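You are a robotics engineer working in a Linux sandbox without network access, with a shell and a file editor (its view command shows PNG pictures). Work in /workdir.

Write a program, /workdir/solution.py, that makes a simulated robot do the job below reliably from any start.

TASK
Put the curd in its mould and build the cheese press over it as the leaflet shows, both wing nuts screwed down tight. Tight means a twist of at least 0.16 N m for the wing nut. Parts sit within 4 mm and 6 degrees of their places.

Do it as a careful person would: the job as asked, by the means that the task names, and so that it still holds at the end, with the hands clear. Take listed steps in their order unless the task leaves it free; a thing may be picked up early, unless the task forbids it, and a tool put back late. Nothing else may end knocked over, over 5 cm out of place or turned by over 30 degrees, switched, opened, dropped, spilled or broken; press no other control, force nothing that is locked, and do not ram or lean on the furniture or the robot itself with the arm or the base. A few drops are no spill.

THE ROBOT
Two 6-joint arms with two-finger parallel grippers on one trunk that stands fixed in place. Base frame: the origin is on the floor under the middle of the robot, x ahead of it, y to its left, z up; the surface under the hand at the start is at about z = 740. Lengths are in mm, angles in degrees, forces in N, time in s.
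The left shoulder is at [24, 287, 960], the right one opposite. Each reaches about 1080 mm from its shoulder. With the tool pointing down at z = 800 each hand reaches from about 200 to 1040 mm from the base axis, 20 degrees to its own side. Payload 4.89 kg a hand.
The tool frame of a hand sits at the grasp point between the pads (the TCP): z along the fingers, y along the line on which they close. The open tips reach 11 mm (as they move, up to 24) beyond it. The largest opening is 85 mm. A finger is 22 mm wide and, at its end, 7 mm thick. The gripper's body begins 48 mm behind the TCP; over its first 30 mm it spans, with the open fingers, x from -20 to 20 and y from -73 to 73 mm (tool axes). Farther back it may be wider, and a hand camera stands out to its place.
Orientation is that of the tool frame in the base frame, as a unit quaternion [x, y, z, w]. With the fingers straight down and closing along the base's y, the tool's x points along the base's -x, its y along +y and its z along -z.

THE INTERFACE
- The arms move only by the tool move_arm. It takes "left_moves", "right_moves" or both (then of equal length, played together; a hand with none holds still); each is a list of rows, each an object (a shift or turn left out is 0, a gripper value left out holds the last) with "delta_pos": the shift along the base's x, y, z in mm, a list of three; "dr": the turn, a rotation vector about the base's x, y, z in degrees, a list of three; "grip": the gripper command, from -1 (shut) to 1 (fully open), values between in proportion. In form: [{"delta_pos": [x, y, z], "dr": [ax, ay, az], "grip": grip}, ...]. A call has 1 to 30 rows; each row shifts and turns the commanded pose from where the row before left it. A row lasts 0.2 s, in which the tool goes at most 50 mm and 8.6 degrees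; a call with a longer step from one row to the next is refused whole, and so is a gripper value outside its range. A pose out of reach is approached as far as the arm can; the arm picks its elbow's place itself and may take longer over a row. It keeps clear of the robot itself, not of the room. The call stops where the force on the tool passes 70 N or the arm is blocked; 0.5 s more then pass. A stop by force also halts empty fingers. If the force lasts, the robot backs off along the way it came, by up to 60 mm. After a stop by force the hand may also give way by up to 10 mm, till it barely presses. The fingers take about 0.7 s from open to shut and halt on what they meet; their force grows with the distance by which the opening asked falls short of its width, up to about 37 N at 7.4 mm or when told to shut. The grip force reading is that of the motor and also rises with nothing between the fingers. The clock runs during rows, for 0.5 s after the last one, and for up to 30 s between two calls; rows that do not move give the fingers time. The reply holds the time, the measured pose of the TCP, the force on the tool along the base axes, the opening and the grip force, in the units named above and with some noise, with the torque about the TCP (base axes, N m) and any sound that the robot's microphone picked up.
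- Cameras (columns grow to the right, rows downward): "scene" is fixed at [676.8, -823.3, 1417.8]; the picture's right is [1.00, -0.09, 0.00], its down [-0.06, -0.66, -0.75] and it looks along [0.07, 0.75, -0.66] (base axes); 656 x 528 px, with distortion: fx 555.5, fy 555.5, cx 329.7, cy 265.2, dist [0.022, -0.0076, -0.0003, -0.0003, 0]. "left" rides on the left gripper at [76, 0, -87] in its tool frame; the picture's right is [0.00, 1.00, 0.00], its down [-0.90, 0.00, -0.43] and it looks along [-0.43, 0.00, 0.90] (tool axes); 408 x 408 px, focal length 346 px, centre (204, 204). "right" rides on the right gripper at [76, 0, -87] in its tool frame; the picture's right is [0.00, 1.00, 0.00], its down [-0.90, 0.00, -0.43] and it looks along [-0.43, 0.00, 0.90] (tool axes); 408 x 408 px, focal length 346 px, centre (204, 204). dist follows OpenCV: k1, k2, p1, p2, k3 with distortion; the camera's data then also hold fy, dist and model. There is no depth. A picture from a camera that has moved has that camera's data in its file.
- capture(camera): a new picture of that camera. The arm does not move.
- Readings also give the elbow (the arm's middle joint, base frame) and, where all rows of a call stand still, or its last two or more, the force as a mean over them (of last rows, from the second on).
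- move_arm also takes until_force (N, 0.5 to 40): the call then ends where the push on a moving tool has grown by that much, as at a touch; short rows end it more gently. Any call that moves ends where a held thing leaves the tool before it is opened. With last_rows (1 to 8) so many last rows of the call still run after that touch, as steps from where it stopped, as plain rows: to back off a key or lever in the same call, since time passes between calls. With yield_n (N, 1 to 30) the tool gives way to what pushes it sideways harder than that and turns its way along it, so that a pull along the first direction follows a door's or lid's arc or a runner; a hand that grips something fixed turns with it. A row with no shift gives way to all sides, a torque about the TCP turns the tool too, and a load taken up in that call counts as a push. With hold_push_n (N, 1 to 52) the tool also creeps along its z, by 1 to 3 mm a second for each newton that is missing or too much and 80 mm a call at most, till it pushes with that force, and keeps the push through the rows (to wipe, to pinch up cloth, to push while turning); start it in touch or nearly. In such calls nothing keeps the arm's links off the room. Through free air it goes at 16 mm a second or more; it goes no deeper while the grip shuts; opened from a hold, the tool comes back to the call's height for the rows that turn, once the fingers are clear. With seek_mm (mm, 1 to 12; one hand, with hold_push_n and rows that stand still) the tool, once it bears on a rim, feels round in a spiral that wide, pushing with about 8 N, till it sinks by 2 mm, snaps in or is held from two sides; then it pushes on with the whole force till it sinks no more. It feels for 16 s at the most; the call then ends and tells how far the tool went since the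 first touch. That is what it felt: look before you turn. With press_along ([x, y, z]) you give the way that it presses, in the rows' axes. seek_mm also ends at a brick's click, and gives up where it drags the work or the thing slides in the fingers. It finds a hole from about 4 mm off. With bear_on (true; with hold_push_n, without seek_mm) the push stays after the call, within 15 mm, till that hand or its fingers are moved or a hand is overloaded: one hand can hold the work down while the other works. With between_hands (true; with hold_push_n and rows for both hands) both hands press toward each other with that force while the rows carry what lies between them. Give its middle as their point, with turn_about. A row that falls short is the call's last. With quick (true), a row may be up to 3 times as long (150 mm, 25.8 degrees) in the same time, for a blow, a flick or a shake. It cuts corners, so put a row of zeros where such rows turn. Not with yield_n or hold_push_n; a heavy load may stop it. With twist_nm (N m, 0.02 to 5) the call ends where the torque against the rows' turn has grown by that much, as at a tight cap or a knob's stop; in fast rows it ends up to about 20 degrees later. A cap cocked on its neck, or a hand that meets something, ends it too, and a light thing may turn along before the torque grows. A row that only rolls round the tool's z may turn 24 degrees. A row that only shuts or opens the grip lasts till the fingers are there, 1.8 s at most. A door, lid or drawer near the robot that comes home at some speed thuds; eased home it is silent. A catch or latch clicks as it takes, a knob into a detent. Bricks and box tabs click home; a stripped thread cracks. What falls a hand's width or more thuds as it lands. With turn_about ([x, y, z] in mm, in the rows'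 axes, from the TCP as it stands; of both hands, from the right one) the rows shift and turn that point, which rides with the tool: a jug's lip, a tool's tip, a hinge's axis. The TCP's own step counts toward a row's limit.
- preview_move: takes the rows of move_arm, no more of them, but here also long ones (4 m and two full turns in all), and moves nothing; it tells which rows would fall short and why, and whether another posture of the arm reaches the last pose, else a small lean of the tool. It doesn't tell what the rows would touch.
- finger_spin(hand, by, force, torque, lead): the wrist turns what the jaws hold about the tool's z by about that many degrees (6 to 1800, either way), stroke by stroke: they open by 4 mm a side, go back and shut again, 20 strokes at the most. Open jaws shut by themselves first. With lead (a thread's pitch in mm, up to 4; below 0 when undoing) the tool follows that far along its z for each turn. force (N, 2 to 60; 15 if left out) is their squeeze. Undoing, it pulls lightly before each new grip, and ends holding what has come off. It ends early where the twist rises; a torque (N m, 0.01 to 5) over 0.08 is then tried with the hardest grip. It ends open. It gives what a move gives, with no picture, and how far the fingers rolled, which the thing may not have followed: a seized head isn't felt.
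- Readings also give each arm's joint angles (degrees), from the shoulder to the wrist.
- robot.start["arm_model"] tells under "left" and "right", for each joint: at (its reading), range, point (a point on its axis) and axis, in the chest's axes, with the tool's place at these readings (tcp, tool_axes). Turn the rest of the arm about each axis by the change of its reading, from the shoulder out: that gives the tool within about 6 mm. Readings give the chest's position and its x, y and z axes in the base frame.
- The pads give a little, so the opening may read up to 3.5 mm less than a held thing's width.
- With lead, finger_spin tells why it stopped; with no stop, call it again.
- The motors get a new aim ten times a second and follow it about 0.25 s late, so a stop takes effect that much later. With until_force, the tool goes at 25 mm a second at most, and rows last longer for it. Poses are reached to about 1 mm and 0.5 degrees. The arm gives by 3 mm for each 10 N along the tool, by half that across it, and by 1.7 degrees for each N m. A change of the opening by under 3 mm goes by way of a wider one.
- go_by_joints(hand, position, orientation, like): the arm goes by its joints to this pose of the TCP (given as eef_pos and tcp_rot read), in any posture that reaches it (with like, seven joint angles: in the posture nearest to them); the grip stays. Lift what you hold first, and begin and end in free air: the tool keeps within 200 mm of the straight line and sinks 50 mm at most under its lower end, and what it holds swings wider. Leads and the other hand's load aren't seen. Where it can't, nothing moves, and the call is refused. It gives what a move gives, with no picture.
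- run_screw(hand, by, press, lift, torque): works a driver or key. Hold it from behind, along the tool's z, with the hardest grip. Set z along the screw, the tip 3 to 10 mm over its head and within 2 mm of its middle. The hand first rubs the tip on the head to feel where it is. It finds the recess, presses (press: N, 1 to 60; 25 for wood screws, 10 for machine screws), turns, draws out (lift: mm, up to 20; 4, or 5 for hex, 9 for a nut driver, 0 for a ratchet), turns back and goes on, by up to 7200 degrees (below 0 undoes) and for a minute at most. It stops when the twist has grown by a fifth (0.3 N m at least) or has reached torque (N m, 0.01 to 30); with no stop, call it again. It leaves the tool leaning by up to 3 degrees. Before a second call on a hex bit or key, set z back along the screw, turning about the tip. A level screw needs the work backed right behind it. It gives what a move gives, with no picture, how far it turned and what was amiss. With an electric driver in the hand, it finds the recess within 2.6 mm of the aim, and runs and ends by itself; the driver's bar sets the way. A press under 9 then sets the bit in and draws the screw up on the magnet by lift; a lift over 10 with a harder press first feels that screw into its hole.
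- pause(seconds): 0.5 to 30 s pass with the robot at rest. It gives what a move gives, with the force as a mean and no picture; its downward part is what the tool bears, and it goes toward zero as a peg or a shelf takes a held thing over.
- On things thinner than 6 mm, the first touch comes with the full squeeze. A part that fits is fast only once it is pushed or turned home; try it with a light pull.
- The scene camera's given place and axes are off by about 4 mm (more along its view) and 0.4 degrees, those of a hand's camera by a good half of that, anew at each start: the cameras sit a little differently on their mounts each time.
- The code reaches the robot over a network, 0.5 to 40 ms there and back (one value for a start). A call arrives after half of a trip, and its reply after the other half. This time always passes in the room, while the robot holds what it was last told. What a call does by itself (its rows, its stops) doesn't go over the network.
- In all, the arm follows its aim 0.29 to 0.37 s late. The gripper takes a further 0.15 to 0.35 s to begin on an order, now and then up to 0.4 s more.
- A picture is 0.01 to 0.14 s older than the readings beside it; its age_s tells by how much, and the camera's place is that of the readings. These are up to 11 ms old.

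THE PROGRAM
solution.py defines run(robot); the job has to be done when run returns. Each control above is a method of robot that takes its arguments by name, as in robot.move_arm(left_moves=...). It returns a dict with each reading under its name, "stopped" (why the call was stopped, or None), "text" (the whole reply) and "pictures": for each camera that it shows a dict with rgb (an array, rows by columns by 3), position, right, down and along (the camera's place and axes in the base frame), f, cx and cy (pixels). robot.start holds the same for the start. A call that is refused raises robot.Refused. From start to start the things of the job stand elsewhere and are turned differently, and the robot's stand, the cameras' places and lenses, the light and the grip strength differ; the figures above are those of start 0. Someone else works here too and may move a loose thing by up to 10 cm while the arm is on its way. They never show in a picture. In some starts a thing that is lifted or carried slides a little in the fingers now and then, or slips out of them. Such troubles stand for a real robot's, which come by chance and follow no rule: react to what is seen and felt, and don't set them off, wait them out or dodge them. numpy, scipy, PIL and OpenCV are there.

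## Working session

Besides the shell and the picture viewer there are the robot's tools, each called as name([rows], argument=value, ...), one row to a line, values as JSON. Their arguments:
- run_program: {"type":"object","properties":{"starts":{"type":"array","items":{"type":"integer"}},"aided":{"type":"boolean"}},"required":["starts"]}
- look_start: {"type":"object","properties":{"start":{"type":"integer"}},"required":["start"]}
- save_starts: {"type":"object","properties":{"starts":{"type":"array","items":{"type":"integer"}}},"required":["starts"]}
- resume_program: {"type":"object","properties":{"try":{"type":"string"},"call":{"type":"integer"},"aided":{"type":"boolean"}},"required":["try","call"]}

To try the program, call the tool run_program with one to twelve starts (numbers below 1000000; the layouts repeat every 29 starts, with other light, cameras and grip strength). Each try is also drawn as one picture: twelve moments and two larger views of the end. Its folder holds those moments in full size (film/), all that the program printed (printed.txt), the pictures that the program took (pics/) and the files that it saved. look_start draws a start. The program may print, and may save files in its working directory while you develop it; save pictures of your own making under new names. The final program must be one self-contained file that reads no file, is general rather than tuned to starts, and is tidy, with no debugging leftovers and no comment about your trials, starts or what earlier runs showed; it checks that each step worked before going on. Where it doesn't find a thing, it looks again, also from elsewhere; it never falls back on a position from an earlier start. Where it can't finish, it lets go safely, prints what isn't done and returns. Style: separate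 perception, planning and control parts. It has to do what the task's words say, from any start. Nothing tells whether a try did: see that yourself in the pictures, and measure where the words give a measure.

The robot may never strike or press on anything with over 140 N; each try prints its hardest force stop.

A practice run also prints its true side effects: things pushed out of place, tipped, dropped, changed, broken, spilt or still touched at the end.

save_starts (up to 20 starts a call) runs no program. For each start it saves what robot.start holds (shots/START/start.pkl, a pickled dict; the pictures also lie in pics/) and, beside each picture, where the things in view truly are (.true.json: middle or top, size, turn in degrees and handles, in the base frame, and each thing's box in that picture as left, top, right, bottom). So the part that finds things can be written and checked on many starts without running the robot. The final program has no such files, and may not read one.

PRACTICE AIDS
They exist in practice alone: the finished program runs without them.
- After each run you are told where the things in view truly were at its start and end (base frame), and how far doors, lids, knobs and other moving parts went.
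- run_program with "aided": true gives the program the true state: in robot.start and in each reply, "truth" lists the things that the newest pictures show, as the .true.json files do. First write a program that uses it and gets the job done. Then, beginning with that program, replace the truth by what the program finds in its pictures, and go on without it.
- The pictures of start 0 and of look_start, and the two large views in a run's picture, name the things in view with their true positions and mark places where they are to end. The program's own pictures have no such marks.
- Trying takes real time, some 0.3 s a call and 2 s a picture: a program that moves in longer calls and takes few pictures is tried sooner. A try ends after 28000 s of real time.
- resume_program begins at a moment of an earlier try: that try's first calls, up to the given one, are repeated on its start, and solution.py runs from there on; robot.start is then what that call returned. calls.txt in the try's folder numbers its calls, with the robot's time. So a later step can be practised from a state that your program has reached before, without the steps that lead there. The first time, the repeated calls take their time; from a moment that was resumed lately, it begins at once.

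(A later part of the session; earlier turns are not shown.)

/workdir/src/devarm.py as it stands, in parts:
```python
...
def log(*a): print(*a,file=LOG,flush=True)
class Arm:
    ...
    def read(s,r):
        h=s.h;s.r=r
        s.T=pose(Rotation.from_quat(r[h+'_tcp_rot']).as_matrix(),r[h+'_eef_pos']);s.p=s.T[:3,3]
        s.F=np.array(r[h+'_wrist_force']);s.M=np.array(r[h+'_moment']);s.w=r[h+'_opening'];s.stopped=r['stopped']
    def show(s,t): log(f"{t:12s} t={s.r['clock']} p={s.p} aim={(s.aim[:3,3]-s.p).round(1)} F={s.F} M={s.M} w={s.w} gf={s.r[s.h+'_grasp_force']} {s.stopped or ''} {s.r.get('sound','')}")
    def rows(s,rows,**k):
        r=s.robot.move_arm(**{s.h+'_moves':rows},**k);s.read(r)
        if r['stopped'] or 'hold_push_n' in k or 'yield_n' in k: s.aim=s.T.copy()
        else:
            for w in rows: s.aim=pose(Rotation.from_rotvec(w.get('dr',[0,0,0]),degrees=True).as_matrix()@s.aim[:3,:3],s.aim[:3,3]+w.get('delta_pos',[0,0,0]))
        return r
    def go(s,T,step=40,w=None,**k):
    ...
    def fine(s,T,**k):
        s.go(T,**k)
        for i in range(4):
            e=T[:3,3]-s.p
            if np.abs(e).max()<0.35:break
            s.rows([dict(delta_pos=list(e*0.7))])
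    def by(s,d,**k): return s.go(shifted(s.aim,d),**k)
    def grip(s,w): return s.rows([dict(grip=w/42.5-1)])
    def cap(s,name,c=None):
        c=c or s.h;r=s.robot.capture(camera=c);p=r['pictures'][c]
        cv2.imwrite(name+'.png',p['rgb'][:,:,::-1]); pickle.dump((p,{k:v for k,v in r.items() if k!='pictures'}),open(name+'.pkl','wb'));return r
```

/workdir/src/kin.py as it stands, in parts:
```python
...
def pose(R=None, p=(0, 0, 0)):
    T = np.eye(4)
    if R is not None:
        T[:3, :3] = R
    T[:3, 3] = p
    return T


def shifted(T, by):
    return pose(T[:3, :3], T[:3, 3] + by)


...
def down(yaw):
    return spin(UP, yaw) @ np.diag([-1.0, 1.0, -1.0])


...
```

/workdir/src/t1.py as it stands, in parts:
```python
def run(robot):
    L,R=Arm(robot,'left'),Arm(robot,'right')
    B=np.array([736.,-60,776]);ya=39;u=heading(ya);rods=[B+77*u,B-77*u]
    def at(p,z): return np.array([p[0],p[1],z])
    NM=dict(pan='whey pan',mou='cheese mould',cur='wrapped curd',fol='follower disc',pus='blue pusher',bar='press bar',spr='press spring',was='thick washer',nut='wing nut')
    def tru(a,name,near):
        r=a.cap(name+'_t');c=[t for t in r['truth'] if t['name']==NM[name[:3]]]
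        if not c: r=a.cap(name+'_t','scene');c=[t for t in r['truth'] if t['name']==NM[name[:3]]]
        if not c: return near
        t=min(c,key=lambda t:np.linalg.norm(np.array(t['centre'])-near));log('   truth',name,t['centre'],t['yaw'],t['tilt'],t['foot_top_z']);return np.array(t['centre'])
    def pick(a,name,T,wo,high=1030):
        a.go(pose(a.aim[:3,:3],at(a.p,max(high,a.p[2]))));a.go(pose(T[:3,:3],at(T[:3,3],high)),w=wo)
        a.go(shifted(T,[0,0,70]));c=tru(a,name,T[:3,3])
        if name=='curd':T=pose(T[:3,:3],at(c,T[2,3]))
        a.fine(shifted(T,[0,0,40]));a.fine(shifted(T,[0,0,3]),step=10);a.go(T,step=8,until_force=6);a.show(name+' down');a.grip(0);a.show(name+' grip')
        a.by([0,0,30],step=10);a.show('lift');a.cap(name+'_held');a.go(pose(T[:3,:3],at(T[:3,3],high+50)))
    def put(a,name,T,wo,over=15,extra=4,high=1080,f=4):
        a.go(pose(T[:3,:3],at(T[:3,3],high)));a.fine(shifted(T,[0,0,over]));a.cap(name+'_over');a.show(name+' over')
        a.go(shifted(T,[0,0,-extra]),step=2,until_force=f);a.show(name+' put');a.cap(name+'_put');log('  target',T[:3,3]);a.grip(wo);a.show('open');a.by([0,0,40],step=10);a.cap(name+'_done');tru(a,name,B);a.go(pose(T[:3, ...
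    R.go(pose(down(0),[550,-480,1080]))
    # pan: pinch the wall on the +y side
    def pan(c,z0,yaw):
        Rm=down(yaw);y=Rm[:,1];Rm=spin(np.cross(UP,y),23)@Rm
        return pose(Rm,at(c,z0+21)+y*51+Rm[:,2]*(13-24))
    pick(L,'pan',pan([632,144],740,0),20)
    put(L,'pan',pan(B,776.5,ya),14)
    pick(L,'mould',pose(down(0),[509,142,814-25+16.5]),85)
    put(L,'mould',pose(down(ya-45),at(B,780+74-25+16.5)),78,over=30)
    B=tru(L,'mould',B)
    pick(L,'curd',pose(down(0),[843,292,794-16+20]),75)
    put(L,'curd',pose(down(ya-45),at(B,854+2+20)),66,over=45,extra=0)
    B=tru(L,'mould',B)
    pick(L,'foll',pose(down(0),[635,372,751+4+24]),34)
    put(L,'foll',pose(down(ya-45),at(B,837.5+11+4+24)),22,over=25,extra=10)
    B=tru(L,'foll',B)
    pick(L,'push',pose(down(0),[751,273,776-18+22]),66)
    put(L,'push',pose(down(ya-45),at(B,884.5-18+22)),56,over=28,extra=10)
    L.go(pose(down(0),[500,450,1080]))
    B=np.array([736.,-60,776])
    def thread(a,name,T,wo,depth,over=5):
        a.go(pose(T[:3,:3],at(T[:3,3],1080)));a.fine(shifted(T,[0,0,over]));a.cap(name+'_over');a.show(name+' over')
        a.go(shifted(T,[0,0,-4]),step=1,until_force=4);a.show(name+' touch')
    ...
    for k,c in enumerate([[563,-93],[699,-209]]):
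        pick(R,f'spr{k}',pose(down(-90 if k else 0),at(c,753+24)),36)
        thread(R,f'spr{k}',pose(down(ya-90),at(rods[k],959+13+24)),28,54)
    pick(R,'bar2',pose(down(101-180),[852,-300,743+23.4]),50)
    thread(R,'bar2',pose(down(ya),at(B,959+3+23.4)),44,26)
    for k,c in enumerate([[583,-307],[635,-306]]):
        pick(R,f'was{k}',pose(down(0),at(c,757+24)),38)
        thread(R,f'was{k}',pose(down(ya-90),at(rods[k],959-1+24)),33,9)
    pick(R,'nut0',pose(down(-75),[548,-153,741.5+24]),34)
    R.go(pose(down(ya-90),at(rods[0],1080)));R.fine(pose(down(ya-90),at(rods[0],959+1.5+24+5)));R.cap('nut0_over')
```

View /workdir/tmp/m1.png

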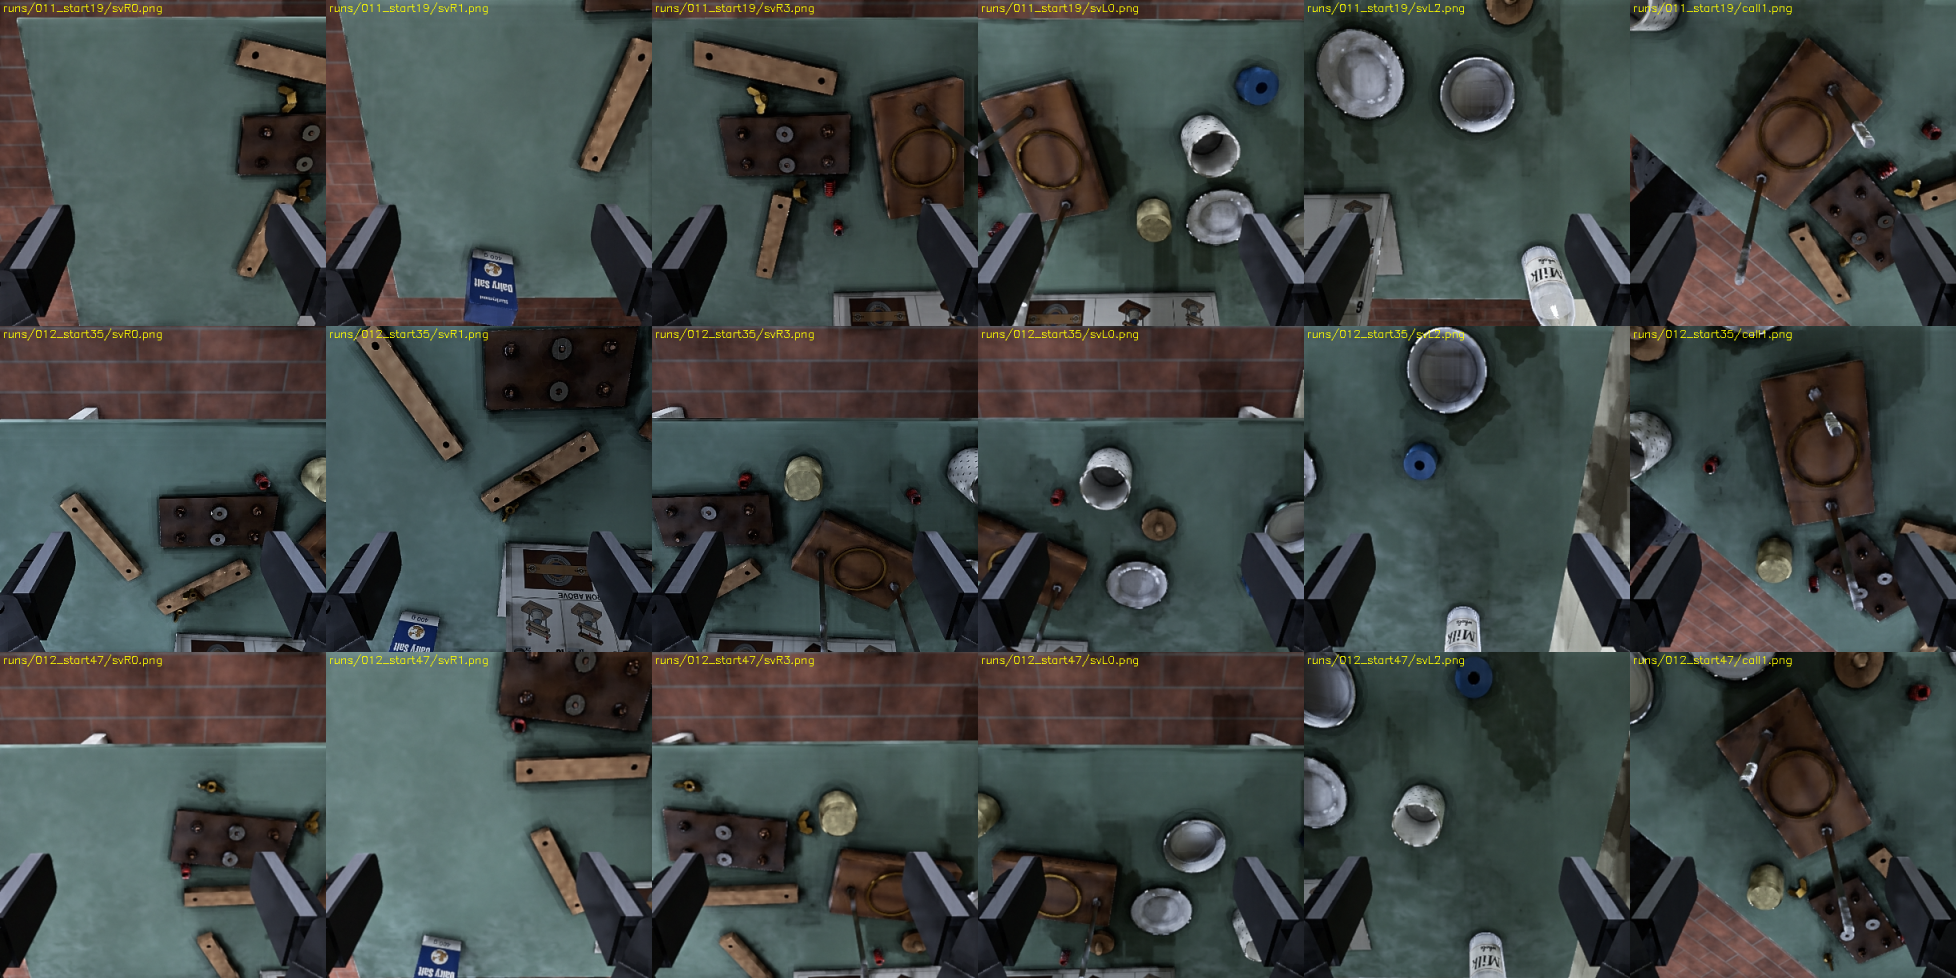

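```bash
cd /workdir; python3 - <<'E'
s=open('src/t1.py').read()
s=s.replace("776]);ya","774]);ya").replace("pan(B,776.5,ya)","pan(B,774.5,ya)").replace("780+74","778+74").replace("854+2+20","852+2+20").replace("837.5+11","836+12")
s=s.replace("""        a.go(shifted(T,[0,0,70]));c=tru(a,name,T[:3,3])
        if name=='curd':T=pose(T[:3,:3],at(c,T[2,3]))
        a.fine(shifted(T,[0,0,40]));""","""        a.go(shifted(T,[0,0,70]))
        if name=='curd':
            tru(a,name,T[:3,3]);a.rows([{}]*8);c=tru(a,name,T[:3,3]);T=pose(T[:3,:3],at(c,T[2,3]));a.go(shifted(T,[0,0,70]))
        """)
s=s.replace("a.cap(name+'_held');","").replace("a.cap(name+'_over');","").replace("a.cap(name+'_put');","").replace("a.cap(name+'_done');","")
s=s[:s.index("    pick(R,'nut0'")]+'''
    def turn(a,deg,dz=0,n=9,**k):
        r=a.rows([dict(dr=[0,0,-deg/n],delta_pos=[0,0,-dz/n])]*n,**k);a.show(f'turn{deg}');return r
    pick(R,'nut0',pose(down(-75),[548,-153,741.5+24]),34);R.cap('nut0_held')
    T=pose(down(110),at(rods[0],959+1.5+24))
    R.go(shifted(T,[0,0,60]));R.cap('nut0_a');R.fine(shifted(T,[0,0,4]));R.cap('nut0_b');R.go(shifted(T,[0,0,-5]),step=1,until_force=3);R.show('touch');R.cap('nut0_c')
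    for i in range(3):
        turn(R,90,n=6,hold_push_n=4);tru(R,'nut0',T[:3,3])
    z=R.p[2];R.rows([dict(delta_pos=[0,0,0.7])]*4,until_force=3);R.show('pull');R.go(pose(R.aim[:3,:3],at(R.p,z)))
    for i in range(14):
        R.grip(50);turn(R,-180);R.grip(0);R.show('grip')
        r=turn(R,180,1,twist_nm=0.25)
        if i%3==0 or r['stopped']: tru(R,'nut0',T[:3,3])
        if r['stopped']: log(r['text'][-600:]);break
    R.grip(50);R.by([0,0,60]);R.cap('nut0_d')
    pick(R,'nut1',pose(down(37),[647,-457,741.5+24]),34)
    T=pose(down(110),at(rods[1],959+1.5+24))
    R.go(shifted(T,[0,0,60]));R.fine(shifted(T,[0,0,4]));R.go(shifted(T,[0,0,-5]),step=1,until_force=3);R.show('touch');tru(R,'nut1',T[:3,3])
    for i in range(2):
        r=robot.finger_spin(hand='right',by=720,force=20,torque=0.25,lead=2);R.read(r);R.aim=R.T.copy();R.show('spin');log([l for l in r['text'].split('\\n') if not l.startswith(('left','right','chest'))]);tru(R,'nut1',T[:3,3])
    R.grip(50);R.by([0,0,60]);R.cap('nut1_d')
'''
open('src/t1.py','w').write(s)
E
cat src/kin.py src/devarm.py src/t1.py > solution.py
```

```text
(no output)
```

run_program(starts=[24], aided=true)

```text
start 24: the program ran to its end; ended at 621 s after 363 calls; force stops 2, the hardest at 80 N; side effects: none; picture: runs/013_start24/film.png
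truly, at the start (base frame, mm): press base middle [736.0, -60.0, 850.0], turned 39.0 degrees; whey pan middle [632.0, 144.0, 751.0], turned -96.0 degrees; cheese mould middle [509.0, 142.0, 777.0], turned -119.0 degrees; wrapped curd middle [843.0, 292.0, 767.0], turned -151.0 degrees; follower disc middle [635.0, 372.0, 756.0], turned 68.0 degrees; blue pusher middle [751.0, 273.0, 758.0], turned -66.0 degrees; press bar middle [752.0, -361.0, 748.0], turned -80.0 degrees; press spring middle [699.0, -209.0, 754.0], turned -116.0 degrees; thick washer middle [583.0, -307.0, 760.0], turned -89.0 degrees; press bar middle [852.0, -300.0, 748.0], turned -79.0 degrees; press spring middle [563.0, -93.0, 754.0], turned -103.0 degrees; thick washer middle [635.0, -306.0, 760.0], turned -89.0 degrees; wing nut middle [647.0, -457.0, 751.0], turned -143.0 degrees; wing nut middle [548.0, -153.0, 751.0], turned 105.0 degrees; peg board middle [609.0, -307.0, 752.0], turned -89.0 degrees; curd saucer middle [770.0, 160.0, 748.0], turned -90.0 degrees
truly, at the end (base frame, mm): press base middle [735.0, -61.0, 850.0], turned 38.0 degrees; whey pan middle [735.0, -60.0, 785.0], turned -59.0 degrees; cheese mould middle [738.0, -56.0, 815.0], turned -125.0 degrees; follower disc middle [738.0, -56.0, 852.0], turned 61.0 degrees; blue pusher middle [738.0, -56.0, 866.0], turned -73.0 degrees; press bar middle [736.0, -61.0, 892.0], turned 38.0 degrees; press spring middle [674.0, -109.0, 914.0], turned -70.0 degrees; press bar middle [735.0, -60.0, 936.0], turned 38.0 degrees; thick washer middle [674.0, -109.0, 946.0], turned -140.0 degrees; wing nut middle [674.0, -109.0, 968.0], turned 87.0 degrees; peg board middle [609.0, -307.0, 752.0], turned -89.0 degrees; curd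 saucer middle [770.0, 160.0, 748.0], turned -90.0 degrees; leaflet middle [1058.0, -74.0, 873.0], turned -94.0 degrees
```

```bash
cd /workdir; grep -A200 'nut0 grip' runs/013*/log.txt | sed 's/stopped in row/S/; s/aim=.*F=/F=/' | grep -v '^lift\|^open\| down \| over \|^left\|^chest\|^right\|turn-180' | cut -c1-260; grep 'truth\| put' runs/013*/log.txt | cut -c1-90| head -32
```

```text
nut0 grip    t=382.8 p=[ 548.9 -153.2  764.7] F=[-0.4  0.2  0.9] M=[-0.01  0.02 -0.01] w=16.0 gf=21.5  
touch        t=398.3 p=[796.  -11.2 982.2] F=[-0.5  0.5 -0.1] M=[-0.02  0.03 -0.01] w=16.0 gf=21.7 S 9 (right hand): the force on the tool changed by as much as was asked; the commanded pose now lies on the row's line, as far along as the tool got 
turn90       t=400.1 p=[796.3 -11.3 981.9] F=[2.9 1.2 2.1] M=[ 0.06 -0.12  0.03] w=16.0 gf=21.6  
   truth nut0 [796.0, -12.0, 968.0] -159.0 0 [957.0, 979.0]
turn90       t=402.0 p=[796.2 -11.6 981.7] F=[ 0.5 -2.1  3. ] M=[-0.01 -0.02  0.03] w=16.0 gf=22.1  
   truth nut0 [796.0, -11.0, 968.0] 111.0 0 [957.0, 979.0]
turn90       t=403.9 p=[795.9 -11.5 981.3] F=[-0.2 -0.6  3.6] M=[0.02 0.06 0.05] w=16.0 gf=21.7  
   truth nut0 [796.0, -12.0, 968.0] 26.0 0 [957.0, 979.0]
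pull         t=404.9 p=[795.8 -11.5 981.3] F=[ 0.6  0.1 -0.2] M=[ 0.   -0.05  0.01] w=16.0 gf=21.6 S 3 (right hand): the force on the tool changed by as much as was asked; the commanded pose now lies on the row's line, as far along as the tool got 
grip         t=411.1 p=[795.  -11.8 981.5] F=[ 0.8 -1.5 -1. ] M=[ 0.02 -0.04 -0.01] w=16.2 gf=22.0  
turn180      t=413.6 p=[796.6 -11.1 981. ] F=[5.  4.4 0.1] M=[ 0.06 -0.05  0.02] w=16.2 gf=21.9  
   truth nut0 [796.0, -11.0, 967.0] -153.0 0 [956.0, 978.0]
grip         t=419.7 p=[795.2 -11.6 979.6] F=[ 1.  -0.5  0.9] M=[-0.02 -0.02  0.01] w=16.0 gf=22.1  
turn180      t=422.2 p=[796.1 -11.5 979. ] F=[ 4.2  4.  -0.3] M=[ 0.07 -0.03  0.03] w=16.0 gf=22.1  
grip         t=427.9 p=[795.2 -11.  979.9] F=[ 0.4  0.6 -0.3] M=[-0.02 -0.01 -0.01] w=15.9 gf=21.4  
turn180      t=430.5 p=[795.3 -11.3 979.3] F=[-3.   0.1  2.9] M=[ 0.   -0.01  0.01] w=14.8 gf=21.9  
grip         t=435.8 p=[795.  -10.9 978.7] F=[ 0.2 -0.4  0.2] M=[ 0.   -0.03 -0.03] w=14.8 gf=22.2  
turn180      t=438.2 p=[796.3 -10.8 977.9] F=[2.3 3.7 0.7] M=[ 0.07 -0.14  0.02] w=14.8 gf=21.8  
   truth nut0 [796.0, -11.0, 965.0] 46.0 0 [954.0, 976.0]
grip         t=444.0 p=[795.6 -11.2 978.3] F=[-0.4  2.2 -0.5] M=[ 0.03  0.03 -0.01] w=14.9 gf=21.8  
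turn180      t=446.4 p=[796.4 -11.  977.3] F=[3.9 2.5 0.1] M=[ 0.04 -0.03  0.05] w=14.9 gf=21.7  
grip         t=452.2 p=[795.5 -11.3 976.3] F=[ 0.1  0.8 -0.8] M=[0.04 0.   0.  ] w=14.8 gf=22.0  
turn180      t=454.6 p=[796.8 -11.1 975.9] F=[3.1 2.4 0.1] M=[ 0.01 -0.06  0.01] w=14.8 gf=21.5  
grip         t=460.1 p=[796.4 -11.1 976.3] F=[0.2 0.4 0.3] M=[-0.06  0.01  0.03] w=14.9 gf=21.8  
turn180      t=462.6 p=[796.1 -11.1 975.5] F=[3.2 2.9 0.7] M=[ 0.03 -0.01  0.02] w=14.9 gf=21.9  
   truth nut0 [796.0, -11.0, 963.0] -134.0 0 [952.0, 974.0]
grip         t=468.6 p=[795.3 -11.6 975.9] F=[ 0.6 -0.4 -0.6] M=[0.   0.01 0.  ] w=14.8 gf=21.8  
turn180      t=471.3 p=[796.9 -10.6 975.2] F=[4.4 3.1 1.9] M=[ 0.02 -0.04  0.04] w=14.8 gf=22.2  
grip         t=477.0 p=[795.8 -11.5 974.8] F=[-0.6  0.8  0.3] M=[ 0.02  0.02 -0.04] w=15.0 gf=21.7  
turn180      t=479.6 p=[796.9 -10.9 974. ] F=[2.9 1.8 1.5] M=[0.02 0.01 0.03] w=15.0 gf=21.9  
grip         t=485.3 p=[795.6 -12.2 973.4] F=[0.2 2.2 0.8] M=[ 0.04 -0.01  0.03] w=14.6 gf=21.5  
turn180      t=487.8 p=[797.6 -11.1 973. ] F=[5.9 3.3 0.1] M=[ 0.1  -0.12  0.05] w=14.6 gf=21.3  
   truth nut0 [796.0, -12.0, 962.0] 46.0 0 [951.0, 973.0]
grip         t=493.3 p=[795.4 -11.4 972.7] F=[ 1.6 -1.9  1.6] M=[-0.06 -0.02  0.  ] w=14.8 gf=22.0  
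turn180      t=495.3 p=[797.  -11.7 972.4] F=[ 1.6 -1.   0.3] M=[ 0.01  0.   -0.2 ] w=15.0 gf=21.5 S 8 (right hand): the torque grew by the amount asked; the commanded pose is now the measured one 
   truth nut0 [797.0, -13.0, 961.0] -71.0 0 [950.0, 972.0]
ht_eef_pos: [797.0, -11.7, 972.4]
stops so far: 2, the hardest at 80 N
S 8 (right hand): the torque grew by the amount asked; the commanded pose is now the measured one
nut1 grip    t=510.7 p=[ 645.7 -457.7  764.4] F=[0.5 0.2 0. ] M=[0.   0.01 0.01] w=15.8 gf=21.8  
touch        t=525.1 p=[ 674.3 -110.   982.1] F=[-3.1 -2.2 -1.6] M=[-0.02  0.01  0.  ] w=15.8 gf=21.8 S 9 (right hand): the force on the tool changed by as much as was asked; the commanded pose now lies on the row's line, as far along as the tool got 
   truth nut1 [674.0, -108.0, 969.0] -68.0 0 [958.0, 980.0]
spin         t=567.5 p=[ 673.8 -108.6  980.4] F=[-0.2 -0.5 -0.3] M=[ 0.02 -0.02 -0.04] w=25.2 gf=0.0  
['clock: 567.5', 'stops so far: 2, the hardest at 80 N', 'fingers rolled: 720.0', 'strokes: 5']
   truth nut1 [674.0, -109.0, 968.0] 87.0 0 [957.0, 979.0]
spin         t=618.7 p=[ 674.  -108.7  980.2] F=[-0.1 -0.2  0.2] M=[ 0.    0.03 -0.01] w=23.3 gf=0.1  
['clock: 618.7', 'stops so far: 2, the hardest at 80 N', 'fingers rolled: 720.0', 'strokes: 5']
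   truth nut1 [674.0, -109.0, 968.0] 87.0 0 [957.0, 979.0]
pan put      t=25.8 p=[700.8 -17.7 807.2] aim=[0. 0. 0.] F=[-1.2  0.   0.7] M=[-0.1  -0.01
   truth pan [735.0, -59.0, 785.0] -58.0 0 [774.0, 795.0]
mould put    t=58.3 p=[737.  -57.4 842.9] aim=[0. 0. 0.] F=[-0.5  0.7  0.6] M=[ 0.06 -0.03
   truth mould [737.0, -57.0, 815.0] -125.0 0 [778.0, 852.0]
   truth mould [737.0, -57.0, 815.0] -125.0 0 [778.0, 852.0]
   truth curd [843.0, 292.0, 767.0] -151.0 0 [740.0, 794.0]
   truth curd [843.0, 292.0, 767.0] -151.0 0 [740.0, 794.0]
curd put     t=95.9 p=[738.7 -57.7 875. ] aim=[-1.7  0.7 -1. ] F=[ 1.3  0.5 -1.1] M=[ 0.02
   truth curd [738.0, -55.0, 809.0] -155.0 0 [782.0, 836.0]
   truth mould [737.0, -55.0, 815.0] -124.0 0 [778.0, 852.0]
foll put     t=125.1 p=[738.4 -55.6 875.8] aim=[0. 0. 0.] F=[-0.1 -0.7  0.9] M=[0.03 0.   
   truth foll [738.0, -56.0, 852.0] 62.0 0 [836.0, 869.0]
   truth foll [738.0, -56.0, 852.0] 62.0 0 [836.0, 869.0]
push put     t=157.8 p=[737.9 -57.  886. ] aim=[0. 0. 0.] F=[0.7 0.1 1.1] M=[-0.01 -0.01  
   truth push [737.0, -57.0, 866.0] -72.0 0 [848.0, 884.0]
   truth bar1 [736.0, -60.0, 892.0] 38.0 0 [884.0, 900.0]
   truth spr0 [796.0, -11.0, 914.0] -162.0 0 [900.0, 928.0]
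   truth spr1 [673.0, -108.0, 909.0] -71.0 2 [895.0, 923.0]
   truth bar2 [736.0, -61.0, 956.0] 39.0 8 [934.0, 978.0]
   truth was0 [796.0, -11.0, 954.0] -139.0 9 [949.0, 958.0]
   truth was1 [673.0, -108.0, 946.0] -139.0 0 [943.0, 949.0]
   truth nut0 [796.0, -12.0, 968.0] -159.0 0 [957.0, 979.0]
   truth nut0 [796.0, -11.0, 968.0] 111.0 0 [957.0, 979.0]
   truth nut0 [796.0, -12.0, 968.0] 26.0 0 [957.0, 979.0]
   truth nut0 [796.0, -11.0, 967.0] -153.0 0 [956.0, 978.0]
   truth nut0 [796.0, -11.0, 965.0] 46.0 0 [954.0, 976.0]
   truth nut0 [796.0, -11.0, 963.0] -134.0 0 [952.0, 974.0]
   truth nut0 [796.0, -12.0, 962.0] 46.0 0 [951.0, 973.0]
   truth nut0 [797.0, -13.0, 961.0] -71.0 0 [950.0, 972.0]
   truth nut1 [674.0, -108.0, 969.0] -68.0 0 [958.0, 980.0]
   truth nut1 [674.0, -109.0, 968.0] 87.0 0 [957.0, 979.0]
   truth nut1 [674.0, -109.0, 968.0] 87.0 0 [957.0, 979.0]
```

```bash
cd /workdir && ls && cat src/kin.py && cat src/devarm.py
```

```text
explib.py
geo.py
mont.py
pics
runs
shots
solution.py
src
start0
tmp
truth.py
import numpy as np
from scipy.spatial.transform import Rotation

UP = np.array([0.0, 0.0, 1.0])


def unit(v):
    v = np.asarray(v, float)
    return v / np.linalg.norm(v, axis=-1, keepdims=True)


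def spin(axis, degrees):
    return Rotation.from_rotvec(unit(axis) * degrees, degrees=True).as_matrix()


def heading(degrees):
    return np.array([np.cos(np.radians(degrees)), np.sin(np.radians(degrees)), 0.0])


def wrap(degrees, period=360.0):
    return (degrees + period / 2) % period - period / 2


def pose(R=None, p=(0, 0, 0)):
    T = np.eye(4)
    if R is not None:
        T[:3, :3] = R
    T[:3, 3] = p
    return T


def shifted(T, by):
    return pose(T[:3, :3], T[:3, 3] + by)


def place(T, points):
    return np.asarray(points, float) @ T[:3, :3].T + T[:3, 3]


def inverse(T):
    return pose(T[:3, :3].T, -T[:3, :3].T @ T[:3, 3])


def down(yaw):
    return spin(UP, yaw) @ np.diag([-1.0, 1.0, -1.0])


def tip_reach(opening):
    return -32.8 + np.sqrt(57.0 ** 2 - (opening / 2 - 5.8) ** 2)


class Linkage:
    UPPER, FORE, OFFSET, WRIST, TOOL = 425.0, 392.0, 134.0, 100.0, 242.0
    LOW = np.array([-165, -90, 10, -60, 15, -170.0])
    HIGH = np.array([165, 108, 158, 268, 165, 170.0])

    def __init__(self, shoulder):
        self.shoulder = np.asarray(shoulder, float)
        self.side = np.sign(self.shoulder[1])

    def solve(self, T):
        x, z = T[:3, 0], T[:3, 2]
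        w = T[:3, 3] - self.TOOL * z - self.shoulder
        reach = w[0] ** 2 + w[1] ** 2 - self.OFFSET ** 2
        if reach <= 0:
            return None
        reach = np.sqrt(reach)
        phi = np.arctan2(w[1], w[0]) + np.arctan2(self.side * self.OFFSET, reach)
        u, n = np.array([np.cos(phi), np.sin(phi), 0]), np.array([-np.sin(phi), np.cos(phi), 0])
        theta = np.arctan2(-z[2], z @ u)
        link = np.sin(theta) * u + np.cos(theta) * UP
        a, h = reach - self.WRIST * np.sin(theta), w[2] - self.WRIST * np.cos(theta)
        c = (a * a + h * h - self.UPPER ** 2 - self.FORE ** 2) / (2 * self.UPPER * self.FORE)
        if abs(c) > 1:
            return None
        elbow = np.arccos(c)
        lift = np.arctan2(a, h) - np.arctan2(self.FORE * np.sin(elbow), self.UPPER + self.FORE * c)
        roll = np.arctan2(self.side * (np.cross(link, x) @ z), -link @ x)
        return np.degrees([-self.side * phi, lift, elbow, lift + elbow + np.pi / 2 - theta,
                           np.arccos(np.clip(-self.side * (z @ n), -1, 1)), roll])

    def reaches(self, T):
        q = self.solve(T)
        return q is not None and bool(np.all((q > self.LOW) & (q < self.HIGH)))

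    def attitude(self, q):
        u, n = heading(-self.side * q[0]), heading(90 - self.side * q[0])
        theta, swing = np.radians(q[1] + q[2] - q[3] + 90), np.radians(q[4])
        link = np.sin(theta) * u + np.cos(theta) * UP
        z = np.sin(swing) * (np.cos(theta) * u - np.sin(theta) * UP) - self.side * np.cos(swing) * n
        x = spin(-self.side * z, q[5]) @ -link
        return np.stack([x, np.cross(z, x), z], 1)
import cv2,pickle,json
LOG=open('log.txt','w')
def log(*a): print(*a,file=LOG,flush=True)
class Arm:
    def __init__(s,robot,h):
        s.robot,s.h=robot,h;s.read(robot.start);s.aim=s.T.copy()
        s.link=Linkage([60,420 if h=='left' else -420,960])
    def read(s,r):
        h=s.h;s.r=r
        s.T=pose(Rotation.from_quat(r[h+'_tcp_rot']).as_matrix(),r[h+'_eef_pos']);s.p=s.T[:3,3]
        s.F=np.array(r[h+'_wrist_force']);s.M=np.array(r[h+'_moment']);s.w=r[h+'_opening'];s.stopped=r['stopped']
    def show(s,t): log(f"{t:12s} t={s.r['clock']} p={s.p} aim={(s.aim[:3,3]-s.p).round(1)} F={s.F} M={s.M} w={s.w} gf={s.r[s.h+'_grasp_force']} {s.stopped or ''} {s.r.get('sound','')}")
    def rows(s,rows,**k):
        r=s.robot.move_arm(**{s.h+'_moves':rows},**k);s.read(r)
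        if r['stopped'] or 'hold_push_n' in k or 'yield_n' in k: s.aim=s.T.copy()
        else:
            for w in rows: s.aim=pose(Rotation.from_rotvec(w.get('dr',[0,0,0]),degrees=True).as_matrix()@s.aim[:3,:3],s.aim[:3,3]+w.get('delta_pos',[0,0,0]))
        return r
    def go(s,T,step=40,w=None,**k):
        q0,q1=s.link.solve(s.aim),s.link.solve(T)
        n=max(1,int(np.ceil(np.linalg.norm(T[:3,3]-s.aim[:3,3])/step)))
        while True:
            Rs=[s.aim[:3,:3]]+[s.link.attitude(q0+(q1-q0)*i/n) for i in range(1,n)]+[T[:3,:3]]
            dr=[Rotation.from_matrix(b@a.T).as_rotvec(degrees=True) for a,b in zip(Rs,Rs[1:])]
            if np.linalg.norm(dr,axis=1).max()<8.4:break
            n+=1
        rows=[dict(delta_pos=list((T[:3,3]-s.aim[:3,3])/n),dr=list(d)) for d in dr]
        if w is not None: rows[0]['grip']=w/42.5-1
        for i in range(0,n,30):
            r=s.rows(rows[i:i+30],**k)
            if r['stopped']:break
        return r
    def fine(s,T,**k):
        s.go(T,**k)
        for i in range(4):
            e=T[:3,3]-s.p
            if np.abs(e).max()<0.35:break
            s.rows([dict(delta_pos=list(e*0.7))])
    def by(s,d,**k): return s.go(shifted(s.aim,d),**k)
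    def grip(s,w): return s.rows([dict(grip=w/42.5-1)])
    def cap(s,name,c=None):
        c=c or s.h;r=s.robot.capture(camera=c);p=r['pictures'][c]
        cv2.imwrite(name+'.png',p['rgb'][:,:,::-1]); pickle.dump((p,{k:v for k,v in r.items() if k!='pictures'}),open(name+'.pkl','wb'));return r
```

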